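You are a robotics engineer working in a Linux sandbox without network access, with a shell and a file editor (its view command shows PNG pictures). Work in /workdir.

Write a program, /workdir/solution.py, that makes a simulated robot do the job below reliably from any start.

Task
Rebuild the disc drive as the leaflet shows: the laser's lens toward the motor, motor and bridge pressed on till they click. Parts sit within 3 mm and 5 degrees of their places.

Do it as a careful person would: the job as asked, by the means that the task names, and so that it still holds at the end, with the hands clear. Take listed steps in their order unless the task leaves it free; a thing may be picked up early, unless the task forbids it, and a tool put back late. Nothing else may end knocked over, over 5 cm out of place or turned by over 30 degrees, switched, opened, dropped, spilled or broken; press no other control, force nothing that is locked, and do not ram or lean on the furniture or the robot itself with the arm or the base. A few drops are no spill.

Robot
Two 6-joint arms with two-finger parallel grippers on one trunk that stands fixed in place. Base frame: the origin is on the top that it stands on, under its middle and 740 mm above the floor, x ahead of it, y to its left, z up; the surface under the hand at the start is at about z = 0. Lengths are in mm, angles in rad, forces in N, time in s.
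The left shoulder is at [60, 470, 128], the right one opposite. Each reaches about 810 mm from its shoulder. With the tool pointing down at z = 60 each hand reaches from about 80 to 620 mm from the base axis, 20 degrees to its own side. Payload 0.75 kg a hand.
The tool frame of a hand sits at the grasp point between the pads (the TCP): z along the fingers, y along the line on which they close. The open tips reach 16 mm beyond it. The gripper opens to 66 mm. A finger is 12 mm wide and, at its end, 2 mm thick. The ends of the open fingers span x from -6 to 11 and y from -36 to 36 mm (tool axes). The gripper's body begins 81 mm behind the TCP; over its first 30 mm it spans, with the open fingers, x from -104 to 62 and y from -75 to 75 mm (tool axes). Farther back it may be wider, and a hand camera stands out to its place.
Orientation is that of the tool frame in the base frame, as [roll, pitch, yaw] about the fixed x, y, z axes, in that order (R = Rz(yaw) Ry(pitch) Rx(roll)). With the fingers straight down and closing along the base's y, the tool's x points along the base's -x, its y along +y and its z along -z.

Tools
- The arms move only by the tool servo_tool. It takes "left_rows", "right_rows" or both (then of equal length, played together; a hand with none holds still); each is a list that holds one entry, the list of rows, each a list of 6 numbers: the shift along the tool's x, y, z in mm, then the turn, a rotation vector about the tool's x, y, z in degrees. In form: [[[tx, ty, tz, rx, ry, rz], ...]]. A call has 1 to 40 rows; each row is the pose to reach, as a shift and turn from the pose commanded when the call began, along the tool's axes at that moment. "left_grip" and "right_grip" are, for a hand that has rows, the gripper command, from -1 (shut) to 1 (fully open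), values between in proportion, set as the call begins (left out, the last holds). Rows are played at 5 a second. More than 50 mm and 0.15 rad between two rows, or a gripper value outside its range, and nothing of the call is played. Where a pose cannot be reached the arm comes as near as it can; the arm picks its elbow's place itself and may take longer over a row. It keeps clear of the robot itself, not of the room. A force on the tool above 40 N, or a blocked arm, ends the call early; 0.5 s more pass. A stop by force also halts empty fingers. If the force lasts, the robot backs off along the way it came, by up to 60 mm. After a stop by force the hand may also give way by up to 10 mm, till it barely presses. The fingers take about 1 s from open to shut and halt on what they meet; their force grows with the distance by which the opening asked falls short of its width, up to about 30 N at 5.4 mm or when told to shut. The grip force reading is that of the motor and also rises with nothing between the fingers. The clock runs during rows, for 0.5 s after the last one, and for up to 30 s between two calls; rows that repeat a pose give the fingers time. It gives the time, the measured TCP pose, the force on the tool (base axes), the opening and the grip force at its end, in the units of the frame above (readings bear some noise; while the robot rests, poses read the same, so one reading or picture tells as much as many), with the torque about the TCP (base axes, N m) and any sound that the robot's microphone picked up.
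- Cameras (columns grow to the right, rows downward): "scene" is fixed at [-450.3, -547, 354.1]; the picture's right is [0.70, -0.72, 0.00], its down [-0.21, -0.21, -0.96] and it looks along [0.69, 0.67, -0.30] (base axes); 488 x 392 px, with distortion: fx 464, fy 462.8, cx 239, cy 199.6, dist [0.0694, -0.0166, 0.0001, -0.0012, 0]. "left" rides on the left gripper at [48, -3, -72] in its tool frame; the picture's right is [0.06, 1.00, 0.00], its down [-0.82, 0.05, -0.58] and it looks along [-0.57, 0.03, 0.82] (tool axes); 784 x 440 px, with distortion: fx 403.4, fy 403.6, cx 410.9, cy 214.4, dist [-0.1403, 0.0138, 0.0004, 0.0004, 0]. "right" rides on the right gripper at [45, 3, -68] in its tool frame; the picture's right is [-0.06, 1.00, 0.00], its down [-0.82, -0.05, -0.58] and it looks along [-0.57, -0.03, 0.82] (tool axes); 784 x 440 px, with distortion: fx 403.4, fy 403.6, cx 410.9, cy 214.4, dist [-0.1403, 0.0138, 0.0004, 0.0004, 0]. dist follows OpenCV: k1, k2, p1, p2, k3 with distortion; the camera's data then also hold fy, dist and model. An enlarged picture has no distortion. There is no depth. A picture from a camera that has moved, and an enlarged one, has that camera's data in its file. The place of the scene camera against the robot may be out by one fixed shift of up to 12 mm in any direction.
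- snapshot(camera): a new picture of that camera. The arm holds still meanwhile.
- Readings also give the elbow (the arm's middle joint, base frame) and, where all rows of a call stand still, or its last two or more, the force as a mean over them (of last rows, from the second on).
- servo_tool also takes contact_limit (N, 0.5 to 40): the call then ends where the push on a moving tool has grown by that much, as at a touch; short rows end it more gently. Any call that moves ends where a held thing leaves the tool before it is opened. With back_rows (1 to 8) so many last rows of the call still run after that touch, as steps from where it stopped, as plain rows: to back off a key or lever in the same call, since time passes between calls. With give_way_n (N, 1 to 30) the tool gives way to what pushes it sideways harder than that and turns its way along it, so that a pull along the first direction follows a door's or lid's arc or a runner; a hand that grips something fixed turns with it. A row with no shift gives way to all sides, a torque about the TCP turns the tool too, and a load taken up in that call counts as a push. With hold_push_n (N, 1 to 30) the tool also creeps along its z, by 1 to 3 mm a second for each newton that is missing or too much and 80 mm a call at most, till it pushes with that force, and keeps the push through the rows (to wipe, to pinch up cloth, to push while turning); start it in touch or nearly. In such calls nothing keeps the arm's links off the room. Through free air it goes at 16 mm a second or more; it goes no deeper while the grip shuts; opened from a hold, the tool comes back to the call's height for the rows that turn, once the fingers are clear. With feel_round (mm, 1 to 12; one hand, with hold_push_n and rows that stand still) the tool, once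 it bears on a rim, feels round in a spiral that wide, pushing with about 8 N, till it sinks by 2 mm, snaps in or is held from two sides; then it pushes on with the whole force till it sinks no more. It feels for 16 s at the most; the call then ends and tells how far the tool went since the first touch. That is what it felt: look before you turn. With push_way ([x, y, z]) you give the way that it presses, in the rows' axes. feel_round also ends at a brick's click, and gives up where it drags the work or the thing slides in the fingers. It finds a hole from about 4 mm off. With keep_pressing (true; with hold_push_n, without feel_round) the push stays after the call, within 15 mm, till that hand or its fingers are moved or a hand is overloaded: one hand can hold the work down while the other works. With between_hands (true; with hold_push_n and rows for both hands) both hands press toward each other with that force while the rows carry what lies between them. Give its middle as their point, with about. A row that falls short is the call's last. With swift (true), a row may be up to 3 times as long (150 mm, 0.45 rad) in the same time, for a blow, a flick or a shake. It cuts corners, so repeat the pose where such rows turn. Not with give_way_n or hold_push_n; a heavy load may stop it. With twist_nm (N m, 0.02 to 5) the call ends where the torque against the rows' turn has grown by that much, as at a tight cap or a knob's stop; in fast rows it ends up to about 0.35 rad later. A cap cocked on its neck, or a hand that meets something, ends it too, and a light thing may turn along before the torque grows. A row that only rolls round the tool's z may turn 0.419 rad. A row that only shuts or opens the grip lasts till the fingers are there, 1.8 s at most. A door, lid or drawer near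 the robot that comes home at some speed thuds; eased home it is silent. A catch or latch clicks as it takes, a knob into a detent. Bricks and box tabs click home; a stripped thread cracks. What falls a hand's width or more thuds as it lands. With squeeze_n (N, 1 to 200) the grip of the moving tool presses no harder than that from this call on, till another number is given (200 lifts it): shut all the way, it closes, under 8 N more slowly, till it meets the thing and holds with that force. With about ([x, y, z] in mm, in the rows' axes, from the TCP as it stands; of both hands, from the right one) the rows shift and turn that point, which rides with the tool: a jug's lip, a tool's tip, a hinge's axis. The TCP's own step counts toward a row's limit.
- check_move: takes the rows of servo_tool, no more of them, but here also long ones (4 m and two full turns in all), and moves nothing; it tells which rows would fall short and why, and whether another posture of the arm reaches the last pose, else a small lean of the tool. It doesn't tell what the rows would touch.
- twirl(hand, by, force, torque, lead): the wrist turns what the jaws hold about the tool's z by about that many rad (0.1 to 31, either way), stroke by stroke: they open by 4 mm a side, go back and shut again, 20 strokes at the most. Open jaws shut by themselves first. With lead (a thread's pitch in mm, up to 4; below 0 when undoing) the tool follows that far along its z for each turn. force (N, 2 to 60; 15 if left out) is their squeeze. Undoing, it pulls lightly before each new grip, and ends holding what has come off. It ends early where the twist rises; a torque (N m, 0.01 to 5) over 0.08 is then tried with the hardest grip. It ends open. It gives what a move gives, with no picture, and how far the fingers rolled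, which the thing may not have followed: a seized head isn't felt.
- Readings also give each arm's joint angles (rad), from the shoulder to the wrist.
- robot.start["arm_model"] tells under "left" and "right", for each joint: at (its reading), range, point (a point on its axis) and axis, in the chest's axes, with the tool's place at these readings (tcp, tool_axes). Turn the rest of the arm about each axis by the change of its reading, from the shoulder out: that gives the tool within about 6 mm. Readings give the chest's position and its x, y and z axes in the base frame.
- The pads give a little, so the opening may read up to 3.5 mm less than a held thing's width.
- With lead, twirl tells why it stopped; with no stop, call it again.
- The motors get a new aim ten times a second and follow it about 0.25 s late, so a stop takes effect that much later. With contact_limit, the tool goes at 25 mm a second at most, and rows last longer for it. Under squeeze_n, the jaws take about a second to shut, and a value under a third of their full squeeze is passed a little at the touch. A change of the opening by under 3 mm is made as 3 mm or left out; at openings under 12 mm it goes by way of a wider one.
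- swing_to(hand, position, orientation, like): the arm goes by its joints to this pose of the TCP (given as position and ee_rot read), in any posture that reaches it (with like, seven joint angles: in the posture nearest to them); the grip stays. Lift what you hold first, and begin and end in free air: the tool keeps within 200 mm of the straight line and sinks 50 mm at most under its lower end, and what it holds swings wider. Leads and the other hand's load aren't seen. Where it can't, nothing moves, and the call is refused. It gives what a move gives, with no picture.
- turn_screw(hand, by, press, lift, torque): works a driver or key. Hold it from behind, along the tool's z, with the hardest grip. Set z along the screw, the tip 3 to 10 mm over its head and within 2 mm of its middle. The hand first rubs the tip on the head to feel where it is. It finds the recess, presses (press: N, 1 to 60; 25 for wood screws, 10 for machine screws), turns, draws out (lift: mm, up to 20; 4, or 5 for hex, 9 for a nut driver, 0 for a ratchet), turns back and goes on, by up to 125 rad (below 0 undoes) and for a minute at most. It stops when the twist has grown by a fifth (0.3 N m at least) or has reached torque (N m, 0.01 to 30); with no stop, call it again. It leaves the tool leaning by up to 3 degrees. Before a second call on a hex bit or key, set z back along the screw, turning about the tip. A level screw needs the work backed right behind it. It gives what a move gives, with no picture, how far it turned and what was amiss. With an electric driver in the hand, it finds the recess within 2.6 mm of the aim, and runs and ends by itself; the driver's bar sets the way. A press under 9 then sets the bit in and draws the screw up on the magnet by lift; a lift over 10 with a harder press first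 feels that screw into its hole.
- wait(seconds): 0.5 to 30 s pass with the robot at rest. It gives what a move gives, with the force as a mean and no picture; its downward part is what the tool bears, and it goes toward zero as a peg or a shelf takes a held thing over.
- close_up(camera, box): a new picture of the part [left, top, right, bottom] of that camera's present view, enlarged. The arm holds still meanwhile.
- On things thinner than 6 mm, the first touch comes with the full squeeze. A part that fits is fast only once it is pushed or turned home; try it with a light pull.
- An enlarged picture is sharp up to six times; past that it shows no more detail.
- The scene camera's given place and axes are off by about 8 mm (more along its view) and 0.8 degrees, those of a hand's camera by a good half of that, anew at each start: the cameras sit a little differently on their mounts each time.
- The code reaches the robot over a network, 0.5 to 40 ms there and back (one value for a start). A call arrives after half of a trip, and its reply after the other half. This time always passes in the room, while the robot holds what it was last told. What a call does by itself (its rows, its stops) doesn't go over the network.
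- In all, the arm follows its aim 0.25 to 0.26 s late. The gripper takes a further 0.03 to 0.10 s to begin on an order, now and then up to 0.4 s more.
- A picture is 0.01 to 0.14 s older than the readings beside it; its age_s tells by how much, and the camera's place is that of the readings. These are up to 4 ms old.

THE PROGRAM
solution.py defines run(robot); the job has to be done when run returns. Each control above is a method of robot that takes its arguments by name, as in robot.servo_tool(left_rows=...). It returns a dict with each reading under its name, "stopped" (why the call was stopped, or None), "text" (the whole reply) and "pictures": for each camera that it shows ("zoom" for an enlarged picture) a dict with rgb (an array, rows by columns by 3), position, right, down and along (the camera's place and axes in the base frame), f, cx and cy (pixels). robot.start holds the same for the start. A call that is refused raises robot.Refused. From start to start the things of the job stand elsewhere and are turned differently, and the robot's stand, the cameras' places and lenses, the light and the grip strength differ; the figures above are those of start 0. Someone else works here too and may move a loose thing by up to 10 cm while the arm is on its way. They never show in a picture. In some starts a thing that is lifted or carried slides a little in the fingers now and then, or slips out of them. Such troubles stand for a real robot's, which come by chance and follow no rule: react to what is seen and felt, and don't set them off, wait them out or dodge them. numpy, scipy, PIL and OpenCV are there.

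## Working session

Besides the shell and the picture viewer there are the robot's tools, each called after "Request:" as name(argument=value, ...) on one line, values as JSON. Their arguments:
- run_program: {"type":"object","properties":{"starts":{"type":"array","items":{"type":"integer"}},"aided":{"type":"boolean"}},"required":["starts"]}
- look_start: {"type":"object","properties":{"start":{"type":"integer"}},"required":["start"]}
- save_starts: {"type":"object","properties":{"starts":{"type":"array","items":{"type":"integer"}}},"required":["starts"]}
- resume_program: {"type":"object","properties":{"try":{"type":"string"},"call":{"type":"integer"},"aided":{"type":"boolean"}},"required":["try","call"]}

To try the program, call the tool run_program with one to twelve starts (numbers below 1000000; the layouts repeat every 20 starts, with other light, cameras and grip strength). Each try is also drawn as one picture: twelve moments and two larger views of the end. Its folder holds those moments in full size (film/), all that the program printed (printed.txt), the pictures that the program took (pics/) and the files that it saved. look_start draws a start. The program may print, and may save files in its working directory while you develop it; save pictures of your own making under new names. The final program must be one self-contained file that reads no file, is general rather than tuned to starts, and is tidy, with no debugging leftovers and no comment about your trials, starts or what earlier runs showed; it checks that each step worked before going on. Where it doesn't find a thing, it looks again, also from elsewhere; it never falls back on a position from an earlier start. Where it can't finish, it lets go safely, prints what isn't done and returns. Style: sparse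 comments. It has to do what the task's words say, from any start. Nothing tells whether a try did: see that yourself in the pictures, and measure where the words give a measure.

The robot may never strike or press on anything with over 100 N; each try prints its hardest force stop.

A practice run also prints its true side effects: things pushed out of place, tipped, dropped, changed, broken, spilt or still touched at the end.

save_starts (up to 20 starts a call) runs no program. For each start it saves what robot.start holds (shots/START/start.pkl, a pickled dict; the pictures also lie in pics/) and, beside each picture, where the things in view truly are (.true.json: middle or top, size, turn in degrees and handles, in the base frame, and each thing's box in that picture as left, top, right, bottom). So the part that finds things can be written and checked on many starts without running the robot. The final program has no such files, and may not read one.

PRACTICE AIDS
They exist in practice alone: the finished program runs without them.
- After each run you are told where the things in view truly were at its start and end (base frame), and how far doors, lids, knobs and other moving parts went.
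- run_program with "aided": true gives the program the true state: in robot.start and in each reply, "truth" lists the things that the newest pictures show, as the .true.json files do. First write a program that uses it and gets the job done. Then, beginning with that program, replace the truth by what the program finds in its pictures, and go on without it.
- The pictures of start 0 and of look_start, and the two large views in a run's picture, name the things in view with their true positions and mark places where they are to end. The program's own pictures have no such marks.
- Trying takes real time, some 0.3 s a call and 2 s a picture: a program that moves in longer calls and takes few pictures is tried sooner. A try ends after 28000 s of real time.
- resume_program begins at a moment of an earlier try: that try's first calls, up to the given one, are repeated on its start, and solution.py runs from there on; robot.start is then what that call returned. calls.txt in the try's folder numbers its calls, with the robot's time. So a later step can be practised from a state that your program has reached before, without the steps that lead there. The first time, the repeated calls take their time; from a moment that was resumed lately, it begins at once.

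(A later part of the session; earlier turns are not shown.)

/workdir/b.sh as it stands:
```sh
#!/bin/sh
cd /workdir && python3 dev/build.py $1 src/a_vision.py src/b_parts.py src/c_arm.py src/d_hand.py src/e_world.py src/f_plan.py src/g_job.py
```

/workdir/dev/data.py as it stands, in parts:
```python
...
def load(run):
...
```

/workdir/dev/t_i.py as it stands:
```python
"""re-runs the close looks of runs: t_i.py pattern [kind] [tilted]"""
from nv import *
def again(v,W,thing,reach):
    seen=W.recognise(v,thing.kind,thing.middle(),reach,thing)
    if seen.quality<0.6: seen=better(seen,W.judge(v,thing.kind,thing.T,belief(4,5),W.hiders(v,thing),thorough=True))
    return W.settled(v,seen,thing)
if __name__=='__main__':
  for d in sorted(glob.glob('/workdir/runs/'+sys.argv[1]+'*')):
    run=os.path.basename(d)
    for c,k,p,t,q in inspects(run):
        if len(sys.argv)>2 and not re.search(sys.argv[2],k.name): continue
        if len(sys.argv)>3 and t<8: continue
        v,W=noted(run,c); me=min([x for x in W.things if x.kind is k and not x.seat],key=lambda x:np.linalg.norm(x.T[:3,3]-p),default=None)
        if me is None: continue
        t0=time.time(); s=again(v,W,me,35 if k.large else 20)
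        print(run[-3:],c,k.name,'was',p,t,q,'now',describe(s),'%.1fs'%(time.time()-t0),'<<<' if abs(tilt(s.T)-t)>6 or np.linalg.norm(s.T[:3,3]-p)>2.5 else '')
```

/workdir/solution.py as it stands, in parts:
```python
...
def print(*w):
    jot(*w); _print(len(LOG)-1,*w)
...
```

```bash
cd /workdir/dev; (timeout 500 python3 t_i.py "01[89]" laser > /tmp/l1.txt & timeout 500 python3 t_i.py "022" laser > /tmp/l2.txt; wait); cat /tmp/l1.txt /tmp/l2.txt | sed 's/  */ /g; s/\[ /[/g' | cut -c1-170 | awk '/<<</ || !/q 0\.[6-9]/ || / [1-9][0-9]\.[0-9] 0\.[0-9]+ now/'; cat /tmp/l1.txt /tmp/l2.txt | wc -l
```

```text
130 301 laser block was [80.2 -349.1 6.9] 24.6 0.68 now [80.3 -349.6 6.2] yaw 97.7 tilt 22.7 q 0.71 (e 0.86 m 0.75 c 0.76 s 0.94) thru 0 0.00 1.2s 
130 304 laser block was [80.8 -348.3 5.2] 25.7 0.8 now [80.8 -348.6 5.4] yaw 97.7 tilt 25.3 q 0.81 (e 0.96 m 0.84 c 0.81 s 0.96) thru 0 0.00 0.5s 
130 330 laser block was [25.2 23.1 29.4] 0.9 0.55 now [25.2 23.1 29.4] yaw -0.7 tilt 0.9 q 0.57 (e 0.82 m 0.77 c 0.44 s 1.00) thru 16 0.08 2.2s 
135 318 laser block was [-154.1 -145.8 4.6] 20.5 0.67 now [-154.1 -145.7 4.7] yaw 153.3 tilt 20.6 q 0.67 (e 0.84 m 0.82 c 0.71 s 1.00) thru 0 0.00 1.5s 
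147 368 laser block was [-153. -159. 6.3] 19.9 0.68 now [-153. -158.9 6.3] yaw -53.9 tilt 19.8 q 0.68 (e 0.87 m 0.72 c 0.70 s 1.00) thru 0 0.00 1.7s 
147 396 laser block was [-157.2 -154.6 5.8] 16.9 0.68 now [-157.2 -154.5 5.7] yaw -55.4 tilt 16.9 q 0.68 (e 0.86 m 0.77 c 0.72 s 1.00) thru 0 0.00 1.5s 
150 334 laser block was [81.8 -349.4 7.8] 24.6 0.7 now [81.6 -349.3 7.7] yaw 98.7 tilt 24.6 q 0.71 (e 0.89 m 0.86 c 0.72 s 1.00) thru 0 0.00 1.1s 
150 337 laser block was [80.4 -351.6 6.4] 15.7 0.73 now [80.4 -351.5 6.4] yaw 97.7 tilt 16.1 q 0.73 (e 0.87 m 0.77 c 0.79 s 1.00) thru 0 0.00 0.4s 
150 360 laser block was [81.1 -49.3 15.4] 28.1 0.71 now [81.1 -49.3 15.4] yaw -32.8 tilt 28.1 q 0.77 (e 0.92 m 0.90 c 0.67 s 1.00) thru 97 0.11 2.9s 
158 401 laser block was [31.7 -272.6 15. ] 0.0 -0.1 now [31.7 -272.6 15. ] yaw 0.0 tilt 0.0 q -0.10 (e 0.00 m 0.00 c 0.00 s 1.00) thru 0 0.00 0.5s 
007 347 laser block was [-153.1 -159.6 6.3] 20.2 0.67 now [-153.1 -159.7 6.3] yaw -54.3 tilt 20.3 q 0.67 (e 0.87 m 0.78 c 0.69 s 1.00) thru 0 0.00 2.2s 
007 350 laser block was [-154.3 -160.1 7.3] 18.1 0.66 now [-154.1 -160. 7.1] yaw -53.9 tilt 18.5 q 0.66 (e 0.82 m 0.75 c 0.73 s 0.99) thru 0 0.00 2.2s 
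40
```

```bash
cd /workdir; cp -r src dev/old/src_023; cat dev/build.py; ./b.sh final; wc solution.py; grep -n "#dev\|note(\|NOTES\|LOG\|RESUME\|open(\|pickle\|describe\|truth\|inject\|checkpoint" solution.py; python3 -m pyflakes solution.py 2>&1 | head; python3 -c "
import ast,re
s=open('solution.py').read(); ast.parse(s)
print(max(map(len,s.split('\n'))), re.findall(r'\n{4,}',s))
import collections
names=re.findall(r'def (\w+)|^([A-Z_]+) =',s,re.M)
for a,b in names:
    n=a or b
    if len(re.findall(r'\b'+n+r'\b',s))<2: print('unused',n)
"; head -30 solution.py; grep -n "^# \|  # " solution.py
```

```text
"""build.py [final] files... : joins the modules into solution.py"""
import sys,re
args=sys.argv[1:]; final=args[0]=='final'; args=args[final:]
state=args.pop(0) if args[0].endswith('.bin') else None
out=[]
for f in args:
    s=open(f).read()
    s=re.sub(r'^from [a-z]_\w+ import \*\n+','',s,flags=re.M)
    if final: s=re.sub(r'^.*#dev$\n','',s,flags=re.M)
    out.append(s.strip('\n'))
s='\n\n\n'.join(out)+'\n'
if not final: s+=open('/workdir/dev/logged.py').read()
if state:
    import base64; s=s.replace('RESUME=None','RESUME=%r'%base64.b85encode(open(state,'rb').read()))
open('/workdir/solution.py','w').write(s); compile(s,'solution.py','exec'); print(len(s.splitlines()),'lines')
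2086 lines
  2086  13339 104230 solution.py
python3.13: No module named pyflakes
159 []
import re
from copy import copy
from itertools import islice

import cv2
import numpy as np
from scipy.spatial.transform import Rotation

UP = np.array([0.0, 0.0, 1.0])


# ---------------------------------------------------------------- poses

def pose(R=None, p=(0, 0, 0)):
    T = np.eye(4)
    if R is not None:
        T[:3, :3] = R
    T[:3, 3] = p
    return T


def inv(T):
    return pose(T[:3, :3].T, -T[:3, :3].T @ T[:3, 3])


def rot(vector):
    return cv2.Rodrigues(np.asarray(vector, float))[0]


def rotvec(R):
12:# ---------------------------------------------------------------- poses
77:# ---------------------------------------------------------------- colours
81:# Mean and spread of log(R/G), log(B/G) and of the log brightness against the board's.
91:# What a paint may also look like in shade or glare.
105:# ---------------------------------------------------------------- shapes
216:# ---------------------------------------------------------------- pictures
481:# ---------------------------------------------------------------- the drive
482:# The bench frame lies on the table under the middle of the chassis, x toward the leaflet.
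483:# A part's own frame lies in the middle of its underside, with the bench's axes once it is fitted.
525:    # The hole is countersunk, so the hub's top doesn't hide it.
596:# ---------------------------------------------------------------- arms
815:# ---------------------------------------------------------------- hands and their cameras
880:        # The bench's pose, the joints' offsets, the tool's offset, and the give of shoulder and elbow.
938:            # Only a stop makes the commanded pose known again.
1055:# ---------------------------------------------------------------- finding things
1324:# ---------------------------------------------------------------- planning
1625:# ---------------------------------------------------------------- the job
1653:    # ---- moving and looking
1759:    # ---- taking
1841:    # ---- putting
1860:            # A slight tilt is hard to see, so the part is taken to have kept its attitude if that fits about as well.
```

Request:
run_program(starts=[2000,2001,2003,2006,2007,2009,2010,2012,2013,2014,2015,2018])

```text
start 2000: the program ran to its end; ended at 711 s after 521 calls; force stops 0; side effects: none; picture: runs/023_start2000/film.png
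truly, at the start (base frame, mm): rubber damper middle [259.0, -247.0, 14.0], turned 83.0 degrees; rubber damper middle [389.0, -226.0, 7.0], turned -83.0 degrees; rubber damper middle [132.0, -186.0, 14.0], turned 75.0 degrees; rubber damper middle [32.0, -327.0, 6.0], turned -173.0 degrees; laser deck middle [175.0, 258.0, 22.0], turned -90.0 degrees; laser block middle [164.0, -288.0, 16.0], turned 39.0 degrees; large gear middle [324.0, -106.0, 17.0], turned -45.0 degrees; small gear middle [335.0, -244.0, 17.0], turned 28.0 degrees; disc clamp middle [182.0, 341.0, 19.0], turned 160.0 degrees; spindle motor middle [217.0, -131.0, 18.0], turned -120.0 degrees; clamp bridge middle [310.0, 248.0, 22.0], turned -90.0 degrees; drive leaflet middle [492.0, 28.0, 133.0], turned -90.0 degrees; drive chassis middle [225.0, 28.0, 34.0], turned -90.0 degrees; drive board middle [225.0, 28.0, 8.0], turned -90.0 degrees; yellow cloth middle [299.0, -464.0, 26.0], its own corners [[300.0, -482.0, 1.0], [291.0, -358.0, 1.0], [277.0, -543.0, 15.0], [320.0, -577.0, 1.0]], 20% lying open
truly, at the end (base frame, mm): rubber damper middle [177.0, 30.0, 17.0], turned -67.0 degrees; laser deck middle [225.0, 50.0, 28.0], turned -90.0 degrees; laser block middle [250.0, 50.0, 34.0], turned -90.0 degrees; large gear middle [179.0, -18.0, 20.0], turned -64.0 degrees; small gear middle [210.0, -18.0, 20.0], turned 47.0 degrees; disc clamp middle [205.0, 51.0, 59.0], turned -169.0 degrees; spindle motor middle [205.0, 50.0, 37.0], turned -118.0 degrees; clamp bridge middle [205.0, 28.0, 56.0], turned -90.0 degrees; yellow cloth middle [299.0, -464.0, 26.0], its own corners [[300.0, -482.0, 1.0], [291.0, -358.0, 1.0], [277.0, -543.0, 15.0], [320.0, -577.0, 1.0]], 20% lying open; red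 power plug middle [240.0, -650.0, 7.0], turned -90.0 degrees; drive leaflet middle [492.0, 28.0, 133.0], turned -90.0 degrees; drive chassis middle [225.0, 28.0, 34.0], turned -90.0 degrees; drive board middle [225.0, 28.0, 8.0], turned -90.0 degrees
the drive is rebuilt

start 2001: the program ran to its end; ended at 706 s after 431 calls; force stops 0; side effects: none; picture: runs/023_start2001/film.png
truly, at the start (base frame, mm): rubber damper middle [367.0, -207.0, 14.0], turned 81.0 degrees; rubber damper middle [112.0, -148.0, 14.0], turned -77.0 degrees; rubber damper middle [135.0, -212.0, 14.0], turned 90.0 degrees; rubber damper middle [65.0, -306.0, 6.0], turned -68.0 degrees; laser deck middle [175.0, 258.0, 22.0], turned -90.0 degrees; laser block middle [196.0, -259.0, 16.0], turned -40.0 degrees; large gear middle [272.0, -102.0, 17.0], turned -109.0 degrees; small gear middle [334.0, -279.0, 17.0], turned 86.0 degrees; disc clamp middle [217.0, -164.0, 19.0], turned 69.0 degrees; spindle motor middle [320.0, -225.0, 18.0], turned -60.0 degrees; clamp bridge middle [310.0, 248.0, 22.0], turned -90.0 degrees; drive leaflet middle [492.0, 28.0, 133.0], turned -90.0 degrees; drive chassis middle [225.0, 28.0, 34.0], turned -90.0 degrees; drive board middle [225.0, 28.0, 8.0], turned -90.0 degrees; yellow cloth middle [299.0, -463.0, 26.0], its own corners [[300.0, -481.0, 1.0], [291.0, -358.0, 1.0], [277.0, -543.0, 15.0], [320.0, -577.0, 1.0]], 20% lying open
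truly, at the end (base frame, mm): rubber damper middle [273.0, 31.0, 17.0], turned 80.0 degrees; rubber damper middle [177.0, 70.0, 17.0], turned 69.0 degrees; rubber damper middle [177.0, 30.0, 17.0], turned -33.0 degrees; laser deck middle [225.0, 51.0, 28.0], turned -90.0 degrees; laser block middle [250.0, 51.0, 34.0], turned -90.0 degrees; large gear middle [179.0, -17.0, 20.0], turned -141.0 degrees; small gear middle [210.0, -17.0, 20.0], turned 121.0 degrees; disc clamp middle [205.0, 51.0, 59.0], turned 12.0 degrees; spindle motor middle [205.0, 51.0, 37.0], turned -38.0 degrees; clamp bridge middle [205.0, 28.0, 56.0], turned -90.0 degrees; yellow cloth middle [299.0, -463.0, 26.0], its own corners [[300.0, -481.0, 1.0], [291.0, -358.0, 1.0], [277.0, -543.0, 15.0], [320.0, -577.0, 1.0]], 20% lying open; red power plug middle [240.0, -650.0, 7.0], turned -90.0 degrees; drive leaflet middle [492.0, 28.0, 133.0], turned -90.0 degrees; drive chassis middle [225.0, 28.0, 34.0], turned -90.0 degrees; drive board middle [225.0, 28.0, 8.0], turned -90.0 degrees
trouble: the damper has shifted in the fingers
the drive is rebuilt

start 2003: the program ran to its end; ended at 744 s after 534 calls; force stops 0; side effects: none; picture: runs/023_start2003/film.png
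truly, at the start (base frame, mm): rubber damper middle [237.0, -231.0, 14.0], turned 133.0 degrees; rubber damper middle [441.0, -252.0, 7.0], turned -79.0 degrees; rubber damper middle [73.0, -256.0, 6.0], turned -98.0 degrees; rubber damper middle [165.0, -306.0, 14.0], turned -69.0 degrees; laser deck middle [225.0, 208.0, 22.0], turned -90.0 degrees; laser block middle [370.0, -347.0, 16.0], turned 26.0 degrees; large gear middle [292.0, -171.0, 17.0], turned 79.0 degrees; small gear middle [305.0, -359.0, 17.0], turned 90.0 degrees; disc clamp middle [170.0, 148.0, 19.0], turned -2.0 degrees; spindle motor middle [294.0, -288.0, 18.0], turned -5.0 degrees; clamp bridge middle [360.0, 198.0, 22.0], turned -90.0 degrees; drive chassis middle [275.0, -22.0, 34.0], turned -90.0 degrees; drive board middle [275.0, -22.0, 8.0], turned -90.0 degrees; drive leaflet middle [542.0, -22.0, 133.0], turned -90.0 degrees; yellow cloth middle [349.0, -513.0, 26.0], its own corners [[350.0, -531.0, 1.0], [341.0, -408.0, 1.0], [327.0, -593.0, 15.0], [370.0, -627.0, 1.0]], 20% lying open
truly, at the end (base frame, mm): rubber damper middle [227.0, -19.0, 17.0], turned -78.0 degrees; rubber damper middle [227.0, 20.0, 17.0], turned -105.0 degrees; laser deck middle [275.0, 1.0, 28.0], turned -90.0 degrees; laser block middle [301.0, 2.0, 34.0], turned -90.0 degrees; large gear middle [229.0, -67.0, 20.0], turned 51.0 degrees; small gear middle [259.0, -68.0, 20.0], turned 131.0 degrees; disc clamp middle [256.0, 0.0, 59.0], turned 58.0 degrees; spindle motor middle [255.0, 1.0, 37.0], turned 13.0 degrees; clamp bridge middle [255.0, -22.0, 56.0], turned -90.0 degrees; yellow cloth middle [349.0, -513.0, 26.0], its own corners [[350.0, -531.0, 1.0], [341.0, -408.0, 1.0], [327.0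, -593.0, 15.0], [370.0, -627.0, 1.0]], 20% lying open; red power plug middle [290.0, -700.0, 7.0], turned -90.0 degrees; drive board middle [275.0, -22.0, 8.0], turned -90.0 degrees; drive chassis middle [275.0, -21.0, 34.0], turned -90.0 degrees; drive leaflet middle [542.0, -22.0, 133.0], turned -90.0 degrees
the drive is rebuilt

start 2006: the program ran to its end; ended at 628 s after 419 calls; force stops 0; side effects: none; picture: runs/023_start2006/film.png
truly, at the start (base frame, mm): rubber damper middle [155.0, -293.0, 14.0], turned -3.0 degrees; rubber damper middle [351.0, -257.0, 14.0], turned 64.0 degrees; rubber damper middle [114.0, -202.0, 14.0], turned -77.0 degrees; laser deck middle [175.0, 258.0, 22.0], turned -90.0 degrees; laser block middle [159.0, -253.0, 16.0], turned -118.0 degrees; large gear middle [333.0, 61.0, 17.0], turned 85.0 degrees; small gear middle [257.0, -296.0, 17.0], turned 3.0 degrees; disc clamp middle [214.0, 157.0, 19.0], turned -175.0 degrees; spindle motor middle [126.0, 174.0, 18.0], turned 37.0 degrees; clamp bridge middle [310.0, 248.0, 22.0], turned -90.0 degrees; drive chassis middle [225.0, 28.0, 34.0], turned -90.0 degrees; drive leaflet middle [491.0, 41.0, 133.0], turned -90.0 degrees; drive board middle [225.0, 28.0, 8.0], turned -90.0 degrees
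truly, at the end (base frame, mm): rubber damper middle [273.0, 30.0, 17.0], turned -7.0 degrees; rubber damper middle [177.0, 29.0, 17.0], turned -83.0 degrees; laser deck middle [225.0, 50.0, 28.0], turned -90.0 degrees; laser block middle [250.0, 49.0, 34.0], turned -90.0 degrees; large gear middle [179.0, -18.0, 20.0], turned 69.0 degrees; small gear middle [210.0, -18.0, 20.0], turned 30.0 degrees; disc clamp middle [205.0, 51.0, 59.0], turned -132.0 degrees; clamp bridge middle [205.0, 28.0, 56.0], turned -90.0 degrees; yellow cloth middle [299.0, -464.0, 26.0], its own corners [[300.0, -482.0, 1.0], [291.0, -358.0, 1.0], [277.0, -543.0, 15.0], [320.0, -577.0, 1.0]], 20% lying open; red power plug middle [240.0, -650.0, 7.0], turned -90.0 degrees; drive leaflet middle [491.0, 41.0, 133.0], turned -90.0 degrees; drive board middle [225.0, 28.0, 8.0], turned -90.0 degrees; drive chassis middle [225.0, 28.0, 34.0], turned -90.0 degrees
the drive is rebuilt

start 2007: the program ran to its end; ended at 681 s after 406 calls; force stops 0; side effects: none; picture: runs/023_start2007/film.png
truly, at the start (base frame, mm): rubber damper middle [370.0, -240.0, 14.0], turned -180.0 degrees; rubber damper middle [160.0, -295.0, 14.0], turned 17.0 degrees; rubber damper middle [103.0, -204.0, 14.0], turned 163.0 degrees; rubber damper middle [115.0, -301.0, 14.0], turned -161.0 degrees; laser deck middle [175.0, 258.0, 22.0], turned -90.0 degrees; laser block middle [69.0, -131.0, 14.0], turned -141.0 degrees; large gear middle [329.0, -154.0, 17.0], turned 144.0 degrees; small gear middle [336.0, -245.0, 17.0], turned 110.0 degrees; disc clamp middle [373.0, 309.0, 19.0], turned -94.0 degrees; spindle motor middle [299.0, -320.0, 15.0], turned 156.0 degrees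; clamp bridge middle [310.0, 248.0, 22.0], turned -90.0 degrees; drive chassis middle [225.0, 28.0, 34.0], turned -90.0 degrees; drive board middle [225.0, 28.0, 8.0], turned -90.0 degrees; drive leaflet middle [496.0, -43.0, 133.0], turned -91.0 degrees
truly, at the end (base frame, mm): rubber damper middle [176.0, 71.0, 17.0], turned -158.0 degrees; rubber damper middle [272.0, 30.0, 17.0], turned 23.0 degrees; rubber damper middle [176.0, 30.0, 17.0], turned -113.0 degrees; laser deck middle [224.0, 50.0, 28.0], turned -90.0 degrees; laser block middle [250.0, 50.0, 34.0], turned -90.0 degrees; large gear middle [178.0, -18.0, 20.0], turned 128.0 degrees; disc clamp middle [205.0, 50.0, 59.0], turned -83.0 degrees; clamp bridge middle [205.0, 28.0, 56.0], turned -90.0 degrees; yellow cloth middle [299.0, -463.0, 25.0], its own corners [[300.0, -481.0, 1.0], [291.0, -358.0, 1.0], [275.0, -543.0, 15.0], [320.0, -577.0, 1.0]], 20% lying open; red power plug middle [240.0, -650.0, 7.0], turned -90.0 degrees; drive board middle [225.0, 28.0, 8.0], turned -90.0 degrees; drive chassis middle [225.0, 28.0, 34.0], turned -90.0 degrees; drive leaflet middle [496.0, -43.0, 133.0], turned -91.0 degrees
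the drive is rebuilt

start 2009: the program ran to its end; ended at 724 s after 408 calls; force stops 0; side effects: none; picture: runs/023_start2009/film.png
truly, at the start (base frame, mm): rubber damper middle [198.0, -214.0, 14.0], turned -11.0 degrees; rubber damper middle [356.0, -303.0, 14.0], turned 21.0 degrees; rubber damper middle [218.0, -247.0, 14.0], turned -91.0 degrees; rubber damper middle [200.0, -379.0, 6.0], turned 174.0 degrees; laser deck middle [275.0, 208.0, 22.0], turned -90.0 degrees; laser block middle [432.0, -300.0, 16.0], turned 162.0 degrees; large gear middle [439.0, 64.0, 17.0], turned -9.0 degrees; small gear middle [333.0, -339.0, 17.0], turned 109.0 degrees; disc clamp middle [472.0, 231.0, 19.0], turned 161.0 degrees; spindle motor middle [262.0, -146.0, 18.0], turned 145.0 degrees; clamp bridge middle [410.0, 198.0, 22.0], turned -90.0 degrees; drive chassis middle [325.0, -22.0, 34.0], turned -90.0 degrees; drive board middle [325.0, -22.0, 8.0], turned -90.0 degrees; drive leaflet middle [592.0, -22.0, 133.0], turned -90.0 degrees
truly, at the end (base frame, mm): rubber damper middle [373.0, -19.0, 17.0], turned 6.0 degrees; rubber damper middle [277.0, -19.0, 17.0], turned 156.0 degrees; laser deck middle [325.0, 0.0, 28.0], turned -90.0 degrees; laser block middle [349.0, 0.0, 34.0], turned -90.0 degrees; large gear middle [280.0, -67.0, 20.0], turned -30.0 degrees; disc clamp middle [306.0, 1.0, 59.0], turned 132.0 degrees; clamp bridge middle [305.0, -21.0, 56.0], turned -90.0 degrees; yellow cloth middle [399.0, -514.0, 26.0], its own corners [[400.0, -532.0, 1.0], [391.0, -408.0, 1.0], [377.0, -593.0, 15.0], [420.0, -627.0, 1.0]], 20% lying open; red power plug middle [340.0, -700.0, 7.0], turned -90.0 degrees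; drive chassis middle [325.0, -21.0, 34.0], turned -90.0 degrees; drive board middle [325.0, -22.0, 8.0], turned -90.0 degrees
trouble: the deck left the fingers
the drive is rebuilt

start 2010: the program ran to its end; ended at 709 s after 471 calls; force stops 0; side effects: none; picture: runs/023_start2010/film.png
truly, at the start (base frame, mm): rubber damper middle [220.0, -213.0, 14.0], turned 49.0 degrees; rubber damper middle [147.0, -270.0, 14.0], turned -36.0 degrees; laser deck middle [225.0, 208.0, 22.0], turned -90.0 degrees; laser block middle [356.0, -374.0, 12.0], turned 8.0 degrees; large gear middle [385.0, -117.0, 17.0], turned -169.0 degrees; small gear middle [292.0, -303.0, 17.0], turned 160.0 degrees; disc clamp middle [127.0, 200.0, 19.0], turned -77.0 degrees; spindle motor middle [299.0, -381.0, 13.0], turned -178.0 degrees; clamp bridge middle [360.0, 198.0, 22.0], turned -90.0 degrees; drive chassis middle [275.0, -22.0, 34.0], turned -90.0 degrees; drive board middle [275.0, -22.0, 8.0], turned -90.0 degrees; drive leaflet middle [542.0, -13.0, 133.0], turned -89.0 degrees; yellow cloth middle [349.0, -514.0, 26.0], its own corners [[350.0, -532.0, 1.0], [341.0, -408.0, 1.0], [327.0, -593.0, 15.0], [370.0, -627.0, 1.0]], 20% lying open
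truly, at the end (base frame, mm): rubber damper middle [227.0, 20.0, 17.0], turned -111.0 degrees; rubber damper middle [227.0, -20.0, 17.0], turned -65.0 degrees; laser deck middle [275.0, 1.0, 28.0], turned -90.0 degrees; laser block middle [300.0, 2.0, 34.0], turned -90.0 degrees; large gear middle [230.0, -67.0, 20.0], turned 174.0 degrees; disc clamp middle [256.0, 1.0, 59.0], turned -18.0 degrees; clamp bridge middle [255.0, -21.0, 56.0], turned -90.0 degrees; yellow cloth middle [349.0, -513.0, 25.0], its own corners [[350.0, -531.0, 1.0], [341.0, -408.0, 1.0], [326.0, -593.0, 14.0], [370.0, -627.0, 1.0]], 20% lying open; red power plug middle [290.0, -700.0, 7.0], turned -90.0 degrees; drive chassis middle [275.0, -21.0, 34.0], turned -90.0 degrees; drive board middle [275.0, -22.0, 8.0], turned -90.0 degrees; drive leaflet middle [542.0, -13.0, 133.0], turned -89.0 degrees
trouble: the damper has shifted in the fingers
the drive is rebuilt

start 2012: the program ran to its end; ended at 787 s after 431 calls; force stops 0; side effects: none; picture: runs/023_start2012/film.png
truly, at the start (base frame, mm): rubber damper middle [324.0, -247.0, 14.0], turned 176.0 degrees; rubber damper middle [305.0, -374.0, 7.0], turned 0.0 degrees; rubber damper middle [128.0, -260.0, 14.0], turned 125.0 degrees; rubber damper middle [157.0, -308.0, 14.0], turned 8.0 degrees; laser deck middle [225.0, 208.0, 22.0], turned -90.0 degrees; laser block middle [343.0, -285.0, 16.0], turned -14.0 degrees; large gear middle [383.0, -153.0, 17.0], turned 89.0 degrees; small gear middle [270.0, -289.0, 17.0], turned 152.0 degrees; disc clamp middle [261.0, 287.0, 19.0], turned -176.0 degrees; spindle motor middle [394.0, -257.0, 18.0], turned 25.0 degrees; clamp bridge middle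 [360.0, 198.0, 22.0], turned -90.0 degrees; drive chassis middle [275.0, -22.0, 34.0], turned -90.0 degrees; drive leaflet middle [542.0, -22.0, 133.0], turned -90.0 degrees; drive board middle [275.0, -22.0, 8.0], turned -90.0 degrees; yellow cloth middle [349.0, -513.0, 26.0], its own corners [[350.0, -531.0, 1.0], [341.0, -408.0, 1.0], [327.0, -593.0, 15.0], [370.0, -627.0, 1.0]], 20% lying open
truly, at the end (base frame, mm): rubber damper middle [227.0, -20.0, 17.0], turned -171.0 degrees; rubber damper middle [227.0, 20.0, 17.0], turned -23.0 degrees; laser deck middle [275.0, 1.0, 28.0], turned -90.0 degrees; laser block middle [300.0, 1.0, 34.0], turned -90.0 degrees; large gear middle [229.0, -67.0, 20.0], turned 77.0 degrees; small gear middle [260.0, -68.0, 20.0], turned 173.0 degrees; disc clamp middle [254.0, 1.0, 59.0], turned -146.0 degrees; clamp bridge middle [255.0, -22.0, 56.0], turned -90.0 degrees; yellow cloth middle [349.0, -513.0, 26.0], its own corners [[350.0, -531.0, 1.0], [341.0, -408.0, 1.0], [327.0, -593.0, 15.0], [370.0, -627.0, 1.0]], 20% lying open; red power plug middle [290.0, -700.0, 7.0], turned -90.0 degrees; drive board middle [275.0, -22.0, 8.0], turned -90.0 degrees; drive chassis middle [275.0, -22.0, 34.0], turned -90.0 degrees; drive leaflet middle [542.0, -22.0, 133.0], turned -90.0 degrees
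trouble: the fingers missed the damper
the drive is rebuilt

start 2013: the program ran to its end; ended at 704 s after 554 calls; force stops 0; side effects: none; picture: runs/023_start2013/film.png
truly, at the start (base frame, mm): rubber damper middle [251.0, -202.0, 14.0], turned -74.0 degrees; rubber damper middle [133.0, -168.0, 14.0], turned -68.0 degrees; rubber damper middle [169.0, -234.0, 14.0], turned 12.0 degrees; rubber damper middle [150.0, -322.0, 14.0], turned 146.0 degrees; laser deck middle [225.0, 208.0, 22.0], turned -90.0 degrees; laser block middle [224.0, -352.0, 16.0], turned -72.0 degrees; large gear middle [410.0, -110.0, 17.0], turned 167.0 degrees; small gear middle [321.0, -318.0, 17.0], turned 76.0 degrees; disc clamp middle [174.0, 148.0, 19.0], turned -71.0 degrees; spindle motor middle [443.0, -285.0, 13.0], turned -85.0 degrees; clamp bridge middle [360.0, 198.0, 22.0], turned -90.0 degrees; drive chassis middle [275.0, -22.0, 34.0], turned -90.0 degrees; drive board middle [275.0, -22.0, 8.0], turned -90.0 degrees; drive leaflet middle [549.0, -32.0, 133.0], turned -91.0 degrees; yellow cloth middle [349.0, -513.0, 26.0], its own corners [[350.0, -531.0, 1.0], [341.0, -408.0, 1.0], [327.0, -593.0, 15.0], [370.0, -627.0, 1.0]], 20% lying open
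truly, at the end (base frame, mm): rubber damper middle [227.0, 20.0, 17.0], turned -68.0 degrees; rubber damper middle [227.0, -19.0, 17.0], turned 23.0 degrees; laser deck middle [275.0, 1.0, 28.0], turned -90.0 degrees; laser block middle [301.0, 2.0, 34.0], turned -90.0 degrees; large gear middle [229.0, -68.0, 20.0], turned 120.0 degrees; small gear middle [259.0, -67.0, 20.0], turned 122.0 degrees; disc clamp middle [256.0, 1.0, 59.0], turned -16.0 degrees; clamp bridge middle [255.0, -21.0, 56.0], turned -90.0 degrees; yellow cloth middle [349.0, -513.0, 26.0], its own corners [[350.0, -531.0, 1.0], [341.0, -408.0, 1.0], [327.0, -593.0, 15.0], [370.0, -627.0, 1.0]], 20% lying open; red power plug middle [290.0, -700.0, 7.0], turned -90.0 degrees; drive chassis middle [275.0, -21.0, 34.0], turned -90.0 degrees; drive board middle [275.0, -22.0, 8.0], turned -90.0 degrees; drive leaflet middle [549.0, -32.0, 133.0], turned -91.0 degrees
trouble: the damper is not where it was seen
the drive is rebuilt

start 2014: the program ran to its end; ended at 81 s after 29 calls; force stops 0; side effects: none; picture: runs/023_start2014/film.png
truly, at the start (base frame, mm): rubber damper middle [164.0, 147.0, 14.0], turned 178.0 degrees; rubber damper middle [188.0, -283.0, 14.0], turned -26.0 degrees; rubber damper middle [114.0, -217.0, 14.0], turned 10.0 degrees; rubber damper middle [99.0, -260.0, 14.0], turned -36.0 degrees; laser deck middle [175.0, 258.0, 22.0], turned -90.0 degrees; laser block middle [374.0, -268.0, 16.0], turned 140.0 degrees; large gear middle [357.0, -107.0, 17.0], turned 122.0 degrees; small gear middle [217.0, -140.0, 17.0], turned 140.0 degrees; disc clamp middle [81.0, 237.0, 19.0], turned 105.0 degrees; spindle motor middle [229.0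, -265.0, 18.0], turned -127.0 degrees; clamp bridge middle [310.0, 248.0, 22.0], turned -90.0 degrees; drive chassis middle [225.0, 28.0, 34.0], turned -90.0 degrees; drive board middle [225.0, 28.0, 8.0], turned -90.0 degrees; drive leaflet middle [492.0, 28.0, 133.0], turned -90.0 degrees
truly, at the end (base frame, mm): rubber damper middle [164.0, 147.0, 14.0], turned 178.0 degrees; rubber damper middle [188.0, -283.0, 14.0], turned -26.0 degrees; rubber damper middle [114.0, -217.0, 14.0], turned 10.0 degrees; rubber damper middle [99.0, -260.0, 14.0], turned -36.0 degrees; laser deck middle [175.0, 258.0, 22.0], turned -90.0 degrees; laser block middle [374.0, -268.0, 16.0], turned 140.0 degrees; large gear middle [357.0, -107.0, 17.0], turned 122.0 degrees; small gear middle [217.0, -140.0, 17.0], turned 140.0 degrees; disc clamp middle [81.0, 237.0, 19.0], turned 105.0 degrees; spindle motor middle [229.0, -265.0, 18.0], turned -127.0 degrees; clamp bridge middle [310.0, 248.0, 22.0], turned -90.0 degrees; drive leaflet middle [492.0, 28.0, 133.0], turned -90.0 degrees; drive chassis middle [225.0, 28.0, 34.0], turned -90.0 degrees; drive board middle [225.0, 28.0, 8.0], turned -90.0 degrees; yellow cloth middle [299.0, -464.0, 26.0], its own corners [[300.0, -482.0, 1.0], [291.0, -358.0, 1.0], [277.0, -543.0, 15.0], [320.0, -577.0, 1.0]], 20% lying open
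trouble: the chassis was not found
not fitted: damper, damper, damper, damper, small gear, large gear, deck, motor, laser block, bridge, disc clamp

start 2015: the program ran to its end; ended at 816 s after 457 calls; force stops 0; side effects: none; picture: runs/023_start2015/film.png
truly, at the start (base frame, mm): rubber damper middle [175.0, -205.0, 14.0], turned 73.0 degrees; rubber damper middle [270.0, -253.0, 14.0], turned 19.0 degrees; rubber damper middle [102.0, -236.0, 6.0], turned -89.0 degrees; rubber damper middle [169.0, -297.0, 14.0], turned -119.0 degrees; laser deck middle [225.0, 208.0, 22.0], turned -90.0 degrees; laser block middle [117.0, -168.0, 13.0], turned 65.0 degrees; large gear middle [389.0, -53.0, 17.0], turned 83.0 degrees; small gear middle [432.0, -319.0, 14.0], turned -99.0 degrees; disc clamp middle [267.0, 98.0, 19.0], turned -109.0 degrees; spindle motor middle [330.0, -339.0, 18.0], turned 10.0 degrees; clamp bridge middle [360.0, 198.0, 22.0], turned -90.0 degrees; drive chassis middle [275.0, -22.0, 34.0], turned -90.0 degrees; drive board middle [275.0, -22.0, 8.0], turned -90.0 degrees; drive leaflet middle [542.0, -22.0, 133.0], turned -90.0 degrees
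truly, at the end (base frame, mm): rubber damper middle [226.0, 20.0, 17.0], turned 21.0 degrees; rubber damper middle [226.0, -20.0, 17.0], turned -133.0 degrees; laser deck middle [274.0, 0.0, 28.0], turned -90.0 degrees; laser block middle [299.0, 0.0, 34.0], turned -90.0 degrees; large gear middle [229.0, -68.0, 20.0], turned 51.0 degrees; small gear middle [259.0, -68.0, 20.0], turned -136.0 degrees; disc clamp middle [255.0, 1.0, 59.0], turned -38.0 degrees; spindle motor middle [254.0, 0.0, 37.0], turned 42.0 degrees; clamp bridge middle [255.0, -22.0, 56.0], turned -90.0 degrees; yellow cloth middle [349.0, -514.0, 26.0], its own corners [[350.0, -532.0, 1.0], [341.0, -408.0, 1.0], [327.0, -593.0, 15.0], [370.0, -627.0, 1.0]], 20% lying open; red power plug middle [290.0, -700.0, 7.0], turned -90.0 degrees; drive chassis middle [275.0, -22.0, 34.0], turned -90.0 degrees; drive board middle [275.0, -22.0, 8.0], turned -90.0 degrees; drive leaflet middle [542.0, -22.0, 133.0], turned -90.0 degrees
trouble: the bridge left the fingers
the drive is rebuilt

start 2018: the program ran to its end; ended at 682 s after 499 calls; force stops 0; side effects: none; picture: runs/023_start2018/film.png
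truly, at the start (base frame, mm): rubber damper middle [364.0, -360.0, 14.0], turned 126.0 degrees; rubber damper middle [226.0, -377.0, 7.0], turned -4.0 degrees; rubber damper middle [192.0, -235.0, 14.0], turned -45.0 degrees; rubber damper middle [182.0, -353.0, 14.0], turned 10.0 degrees; laser deck middle [225.0, 208.0, 22.0], turned -90.0 degrees; laser block middle [306.0, -293.0, 16.0], turned -117.0 degrees; large gear middle [315.0, -228.0, 17.0], turned -137.0 degrees; small gear middle [270.0, -369.0, 13.0], turned -13.0 degrees; disc clamp middle [294.0, 275.0, 19.0], turned 161.0 degrees; spindle motor middle [164.0, -164.0, 18.0], turned 58.0 degrees; clamp bridge middle [360.0, 198.0, 22.0], turned -90.0 degrees; drive chassis middle [275.0, -22.0, 34.0], turned -90.0 degrees; drive board middle [275.0, -22.0, 8.0], turned -90.0 degrees; drive leaflet middle [542.0, -22.0, 133.0], turned -90.0 degrees; yellow cloth middle [349.0, -513.0, 26.0], its own corners [[350.0, -531.0, 1.0], [341.0, -408.0, 1.0], [327.0, -593.0, 15.0], [370.0, -627.0, 1.0]], 20% lying open
truly, at the end (base frame, mm): rubber damper middle [227.0, -20.0, 17.0], turned 75.0 degrees; laser deck middle [275.0, 0.0, 28.0], turned -90.0 degrees; laser block middle [299.0, 0.0, 34.0], turned -90.0 degrees; large gear middle [229.0, -67.0, 20.0], turned -148.0 degrees; disc clamp middle [256.0, 1.0, 59.0], turned -155.0 degrees; clamp bridge middle [255.0, -21.0, 56.0], turned -90.0 degrees; yellow cloth middle [349.0, -513.0, 26.0], its own corners [[350.0, -531.0, 1.0], [341.0, -408.0, 1.0], [327.0, -593.0, 15.0], [370.0, -627.0, 1.0]], 20% lying open; red power plug middle [290.0, -700.0, 7.0], turned -90.0 degrees; drive chassis middle [275.0, -21.0, 34.0], turned -90.0 degrees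; drive board middle [275.0, -22.0, 8.0], turned -90.0 degrees; drive leaflet middle [542.0, -22.0, 133.0], turned -90.0 degrees
trouble: the fingers missed the disc clamp
trouble: the disc clamp is not where it was seen
the drive is rebuilt
```

```bash
cd /workdir; ls runs/023_start2014 runs/023_start2014/pics; cat runs/023_start2014/calls.txt | cut -c1-140; cat dev/rp.py dev/data.py dev/mont.py
```

```text
runs/023_start2014:
calls.txt
film
film.png
pics
printed.txt
solution.py

runs/023_start2014/pics:
000_left.json
000_left.png
000_right.json
000_right.png
000_scene.json
000_scene.png
004_left.json
004_left.png
008_left.json
008_left.png
014_left.json
014_left.png
018_left.json
018_left.png
022_left.json
022_left.png
027_right.json
027_right.png
029_right.json
029_right.png
032_right.json
032_right.png
034_right.json
034_right.png
036_right.json
036_right.png
1 5.1 s servo_tool
2 8.4 s servo_tool
3 8.4 s snapshot
4 10.9 s check_move
5 13.8 s servo_tool
6 13.9 s snapshot
7 26.2 s check_move
8 30.8 s servo_tool
9 32.3 s servo_tool
10 32.3 s snapshot
11 44.5 s check_move
12 47.2 s servo_tool
13 47.3 s snapshot
14 56.1 s check_move
15 59.1 s servo_tool
16 59.1 s snapshot
17 72.7 s check_move
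18 75.7 s servo_tool
19 76.4 s servo_tool
20 76.4 s snapshot
21 77.7 s servo_tool
22 77.7 s snapshot
23 78.6 s servo_tool
24 78.6 s snapshot
25 79.5 s servo_tool
26 79.5 s snapshot
27 80.4 s servo_tool
28 80.4 s snapshot
29 81.2 s servo_tool
"""replays the Hands of a job run; gives views by call number"""
from bundle import *
import pickle,glob,time
from g_job import *
import d_hand,e_world,os
def quiet():
    d_hand.note=lambda *a:None; e_world.note=d_hand.note
def views(run):
    """views as saved by the run itself"""
    log,P=load(run); d=glob.glob(f'/workdir/runs/{run}*')[0]; N=pickle.load(open(d+'/notes.pkl','rb'))
    return log,{p['call']:p for p in P.values()},N
class Fake:
    def __init__(s,run):
        s.log,s.P,s.N=views(run); s.start=dict(s.log[0][2]); d=glob.glob(f'/workdir/runs/{run}*')[0]
        s.start['pictures']={c:{**p,'rgb':cv2.imread(f'{d}/pics/000_{c}.png')[:,:,::-1].copy()} for c,p in s.start['pictures'].items()}
    def snapshot(s,camera):
        p=s.P[s.n]; return {'pictures':{camera:{**p,'rgb':cv2.imread(p['file'])[:,:,::-1].copy()}}}
def replay(run,calls,side=None):
    F=Fake(run); H={h:Hand(F,h) for h in('left','right')}; out={}
    for n in sorted(F.P):
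        if n>max(calls): break
        h=H[F.P[n]['hand']]
        if side and h.side!=side: continue
        if n in calls or len(h.sightings)<6:
            F.n=n; h.take(F.P[n]['read']); v=h.look(); v.mount=h.mount; v.opening=h.opening
            if n in calls: out[n]=v
    return out,F
import pickle,glob,json,cv2,numpy as np,os
from scipy.spatial.transform import Rotation as Rot
def load(run):
    d=glob.glob(f'/workdir/runs/{run}*')[0]
    log=pickle.load(open(d+'/log.pkl','rb'))
    files=sorted(glob.glob(d+'/pics/*.png'),key=lambda f:int(os.path.basename(f).split('_')[0]))
    files=[f for f in files if not os.path.basename(f).startswith('000_')]
    out={}; last=log[0][2]; k=0; cam=None
    for i,(name,kw,r) in enumerate(log):
        if 'left_position' in r: last=r
        if name in('snapshot','close_up'):
            f=files[k]; k+=1
            p=dict(list(r['pictures'].values())[0]); p['file']=f; p['hand']=kw['camera']; p['read']=last; p['call']=i; p['zoom']=name=='close_up'
            out[int(os.path.basename(f).split('_')[0])]=p
    return log,out
def rgb(p):
    if 'rgb' not in p: p['rgb']=cv2.imread(p['file'])[:,:,::-1].copy()
    return p['rgb']
def Tof(p):
    T=np.eye(4); T[:3,:3]=Rot.from_matrix(np.array([p['right'],p['down'],p['along']]).T).as_matrix(); T[:3,3]=p['position']; return T
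def Kof(p):
    return np.array([[p['f'],0,p['cx']],[0,p.get('fy',p['f']),p['cy']],[0,0,1.]]),np.array(p.get('dist',np.zeros(5)),float)
def rectify(p,T,z,x0,x1,y0,y1,s):
    K,D=Kof(p)
    xs=np.arange(x1,x0,-1/s); ys=np.arange(y1,y0,-1/s)
    X,Y=np.meshgrid(xs,ys,indexing='ij')
    P=np.stack([X,Y,np.full_like(X,z)],-1).reshape(-1,3)
    Pc=(P-T[:3,3])@T[:3,:3]
    uv=cv2.projectPoints(Pc,np.zeros(3),np.zeros(3),K,D)[0].reshape(*X.shape,2).astype(np.float32)
    im=cv2.remap(rgb(p)[:,:,::-1],uv[...,0],uv[...,1],cv2.INTER_CUBIC)
    for x in range(int(np.ceil(x0/10))*10,int(x1)+1,10):
        v=int((x1-x)*s); cv2.line(im,(0,v),(12,v),(0,255,255),1); cv2.putText(im,str(x),(14,v+4),0,0.35,(0,0,255),1)
        for y in range(int(np.ceil(y0/10))*10,int(y1)+1,10): cv2.circle(im,(int((y1-y)*s),v),1,(0,0,255),-1)
    for y in range(int(np.ceil(y0/10))*10,int(y1)+1,10):
        u=int((y1-y)*s); cv2.line(im,(u,0),(u,12),(0,255,255),1); cv2.putText(im,str(y),(u-10,24),0,0.35,(0,0,255),1)
    return im
def pnp(p,P,uv):
    K,D=Kof(p); T0=np.linalg.inv(Tof(p))
    ok,r,t=cv2.solvePnP(np.array(P,float),np.array(uv,float),K,D,flags=cv2.SOLVEPNP_SQPNP)
    ok,r,t=cv2.solvePnP(np.array(P,float),np.array(uv,float),K,D,r,t,True)
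    T=np.eye(4); T[:3,:3]=cv2.Rodrigues(r)[0]; T[:3,3]=t[:,0]
    e=cv2.projectPoints(np.array(P,float),r,t,K,D)[0][:,0]-uv
    return np.linalg.inv(T),e
import sys,cv2,numpy as np
def mont(ims,cols,out,scale=1.0):
    h=max(i.shape[0] for i in ims); w=max(i.shape[1] for i in ims)
    ims=[cv2.copyMakeBorder(i,0,h-i.shape[0],0,w-i.shape[1],cv2.BORDER_CONSTANT) for i in ims]
    while len(ims)%cols: ims.append(ims[0]*0)
    m=np.vstack([np.hstack(ims[i:i+cols]) for i in range(0,len(ims),cols)])
    if scale!=1: m=cv2.resize(m,None,fx=scale,fy=scale,interpolation=cv2.INTER_AREA)
    cv2.imwrite(out,m)
if __name__=='__main__':
    import glob
    run,cols,scale=sys.argv[1],int(sys.argv[2]),float(sys.argv[3])
    ims=[]
    for n in sys.argv[4:]:
        f=glob.glob(f'runs/{run}*/pics/{int(n):03d}_*.png')[0]
        im=cv2.imread(f); cv2.putText(im,n,(5,25),0,0.8,(0,255,255),2); ims.append(im)
    mont(ims,cols,'view/a.png',scale)
```

View /workdir/runs/023_start2014/film.png

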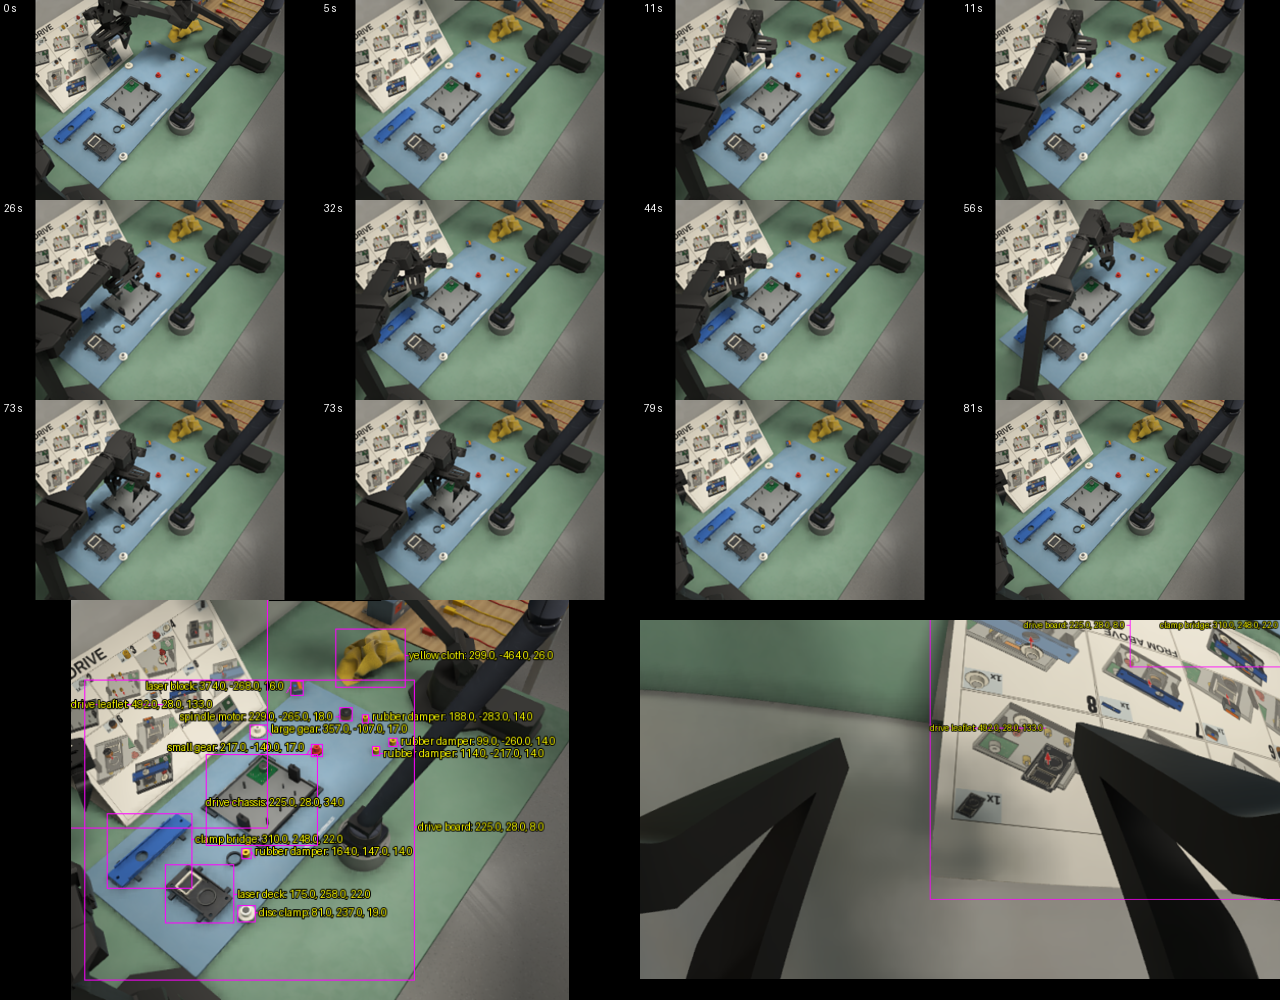

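```bash
cd /workdir; python3 dev/mont.py 023_start2014 3 0.66 22 27 29 32 34 36; for n in 000 027 029 032 034 036; do python3 -c "
import json; j=json.load(open('runs/023_start2014/pics/${n}_right.json')); print('$n',j['position'],j['along'])"; done; cat runs/023_start2014/printed.txt
```

```text
000 [241.2, 10.7, 290.9] [0.5683, -0.0403, -0.8218]
027 [409.3, -195.1, 370.5] [0.625, 0.1887, -0.7575]
029 [409.3, -195.1, 370.5] [0.625, 0.1887, -0.7575]
032 [409.3, -195.1, 370.5] [0.625, 0.1887, -0.7575]
034 [409.3, -195.1, 370.5] [0.625, 0.1887, -0.7575]
036 [409.3, -195.1, 370.5] [0.625, 0.1887, -0.7575]
trouble: the chassis was not found
not fitted: damper, damper, damper, damper, small gear, large gear, deck, motor, laser block, bridge, disc clamp
```

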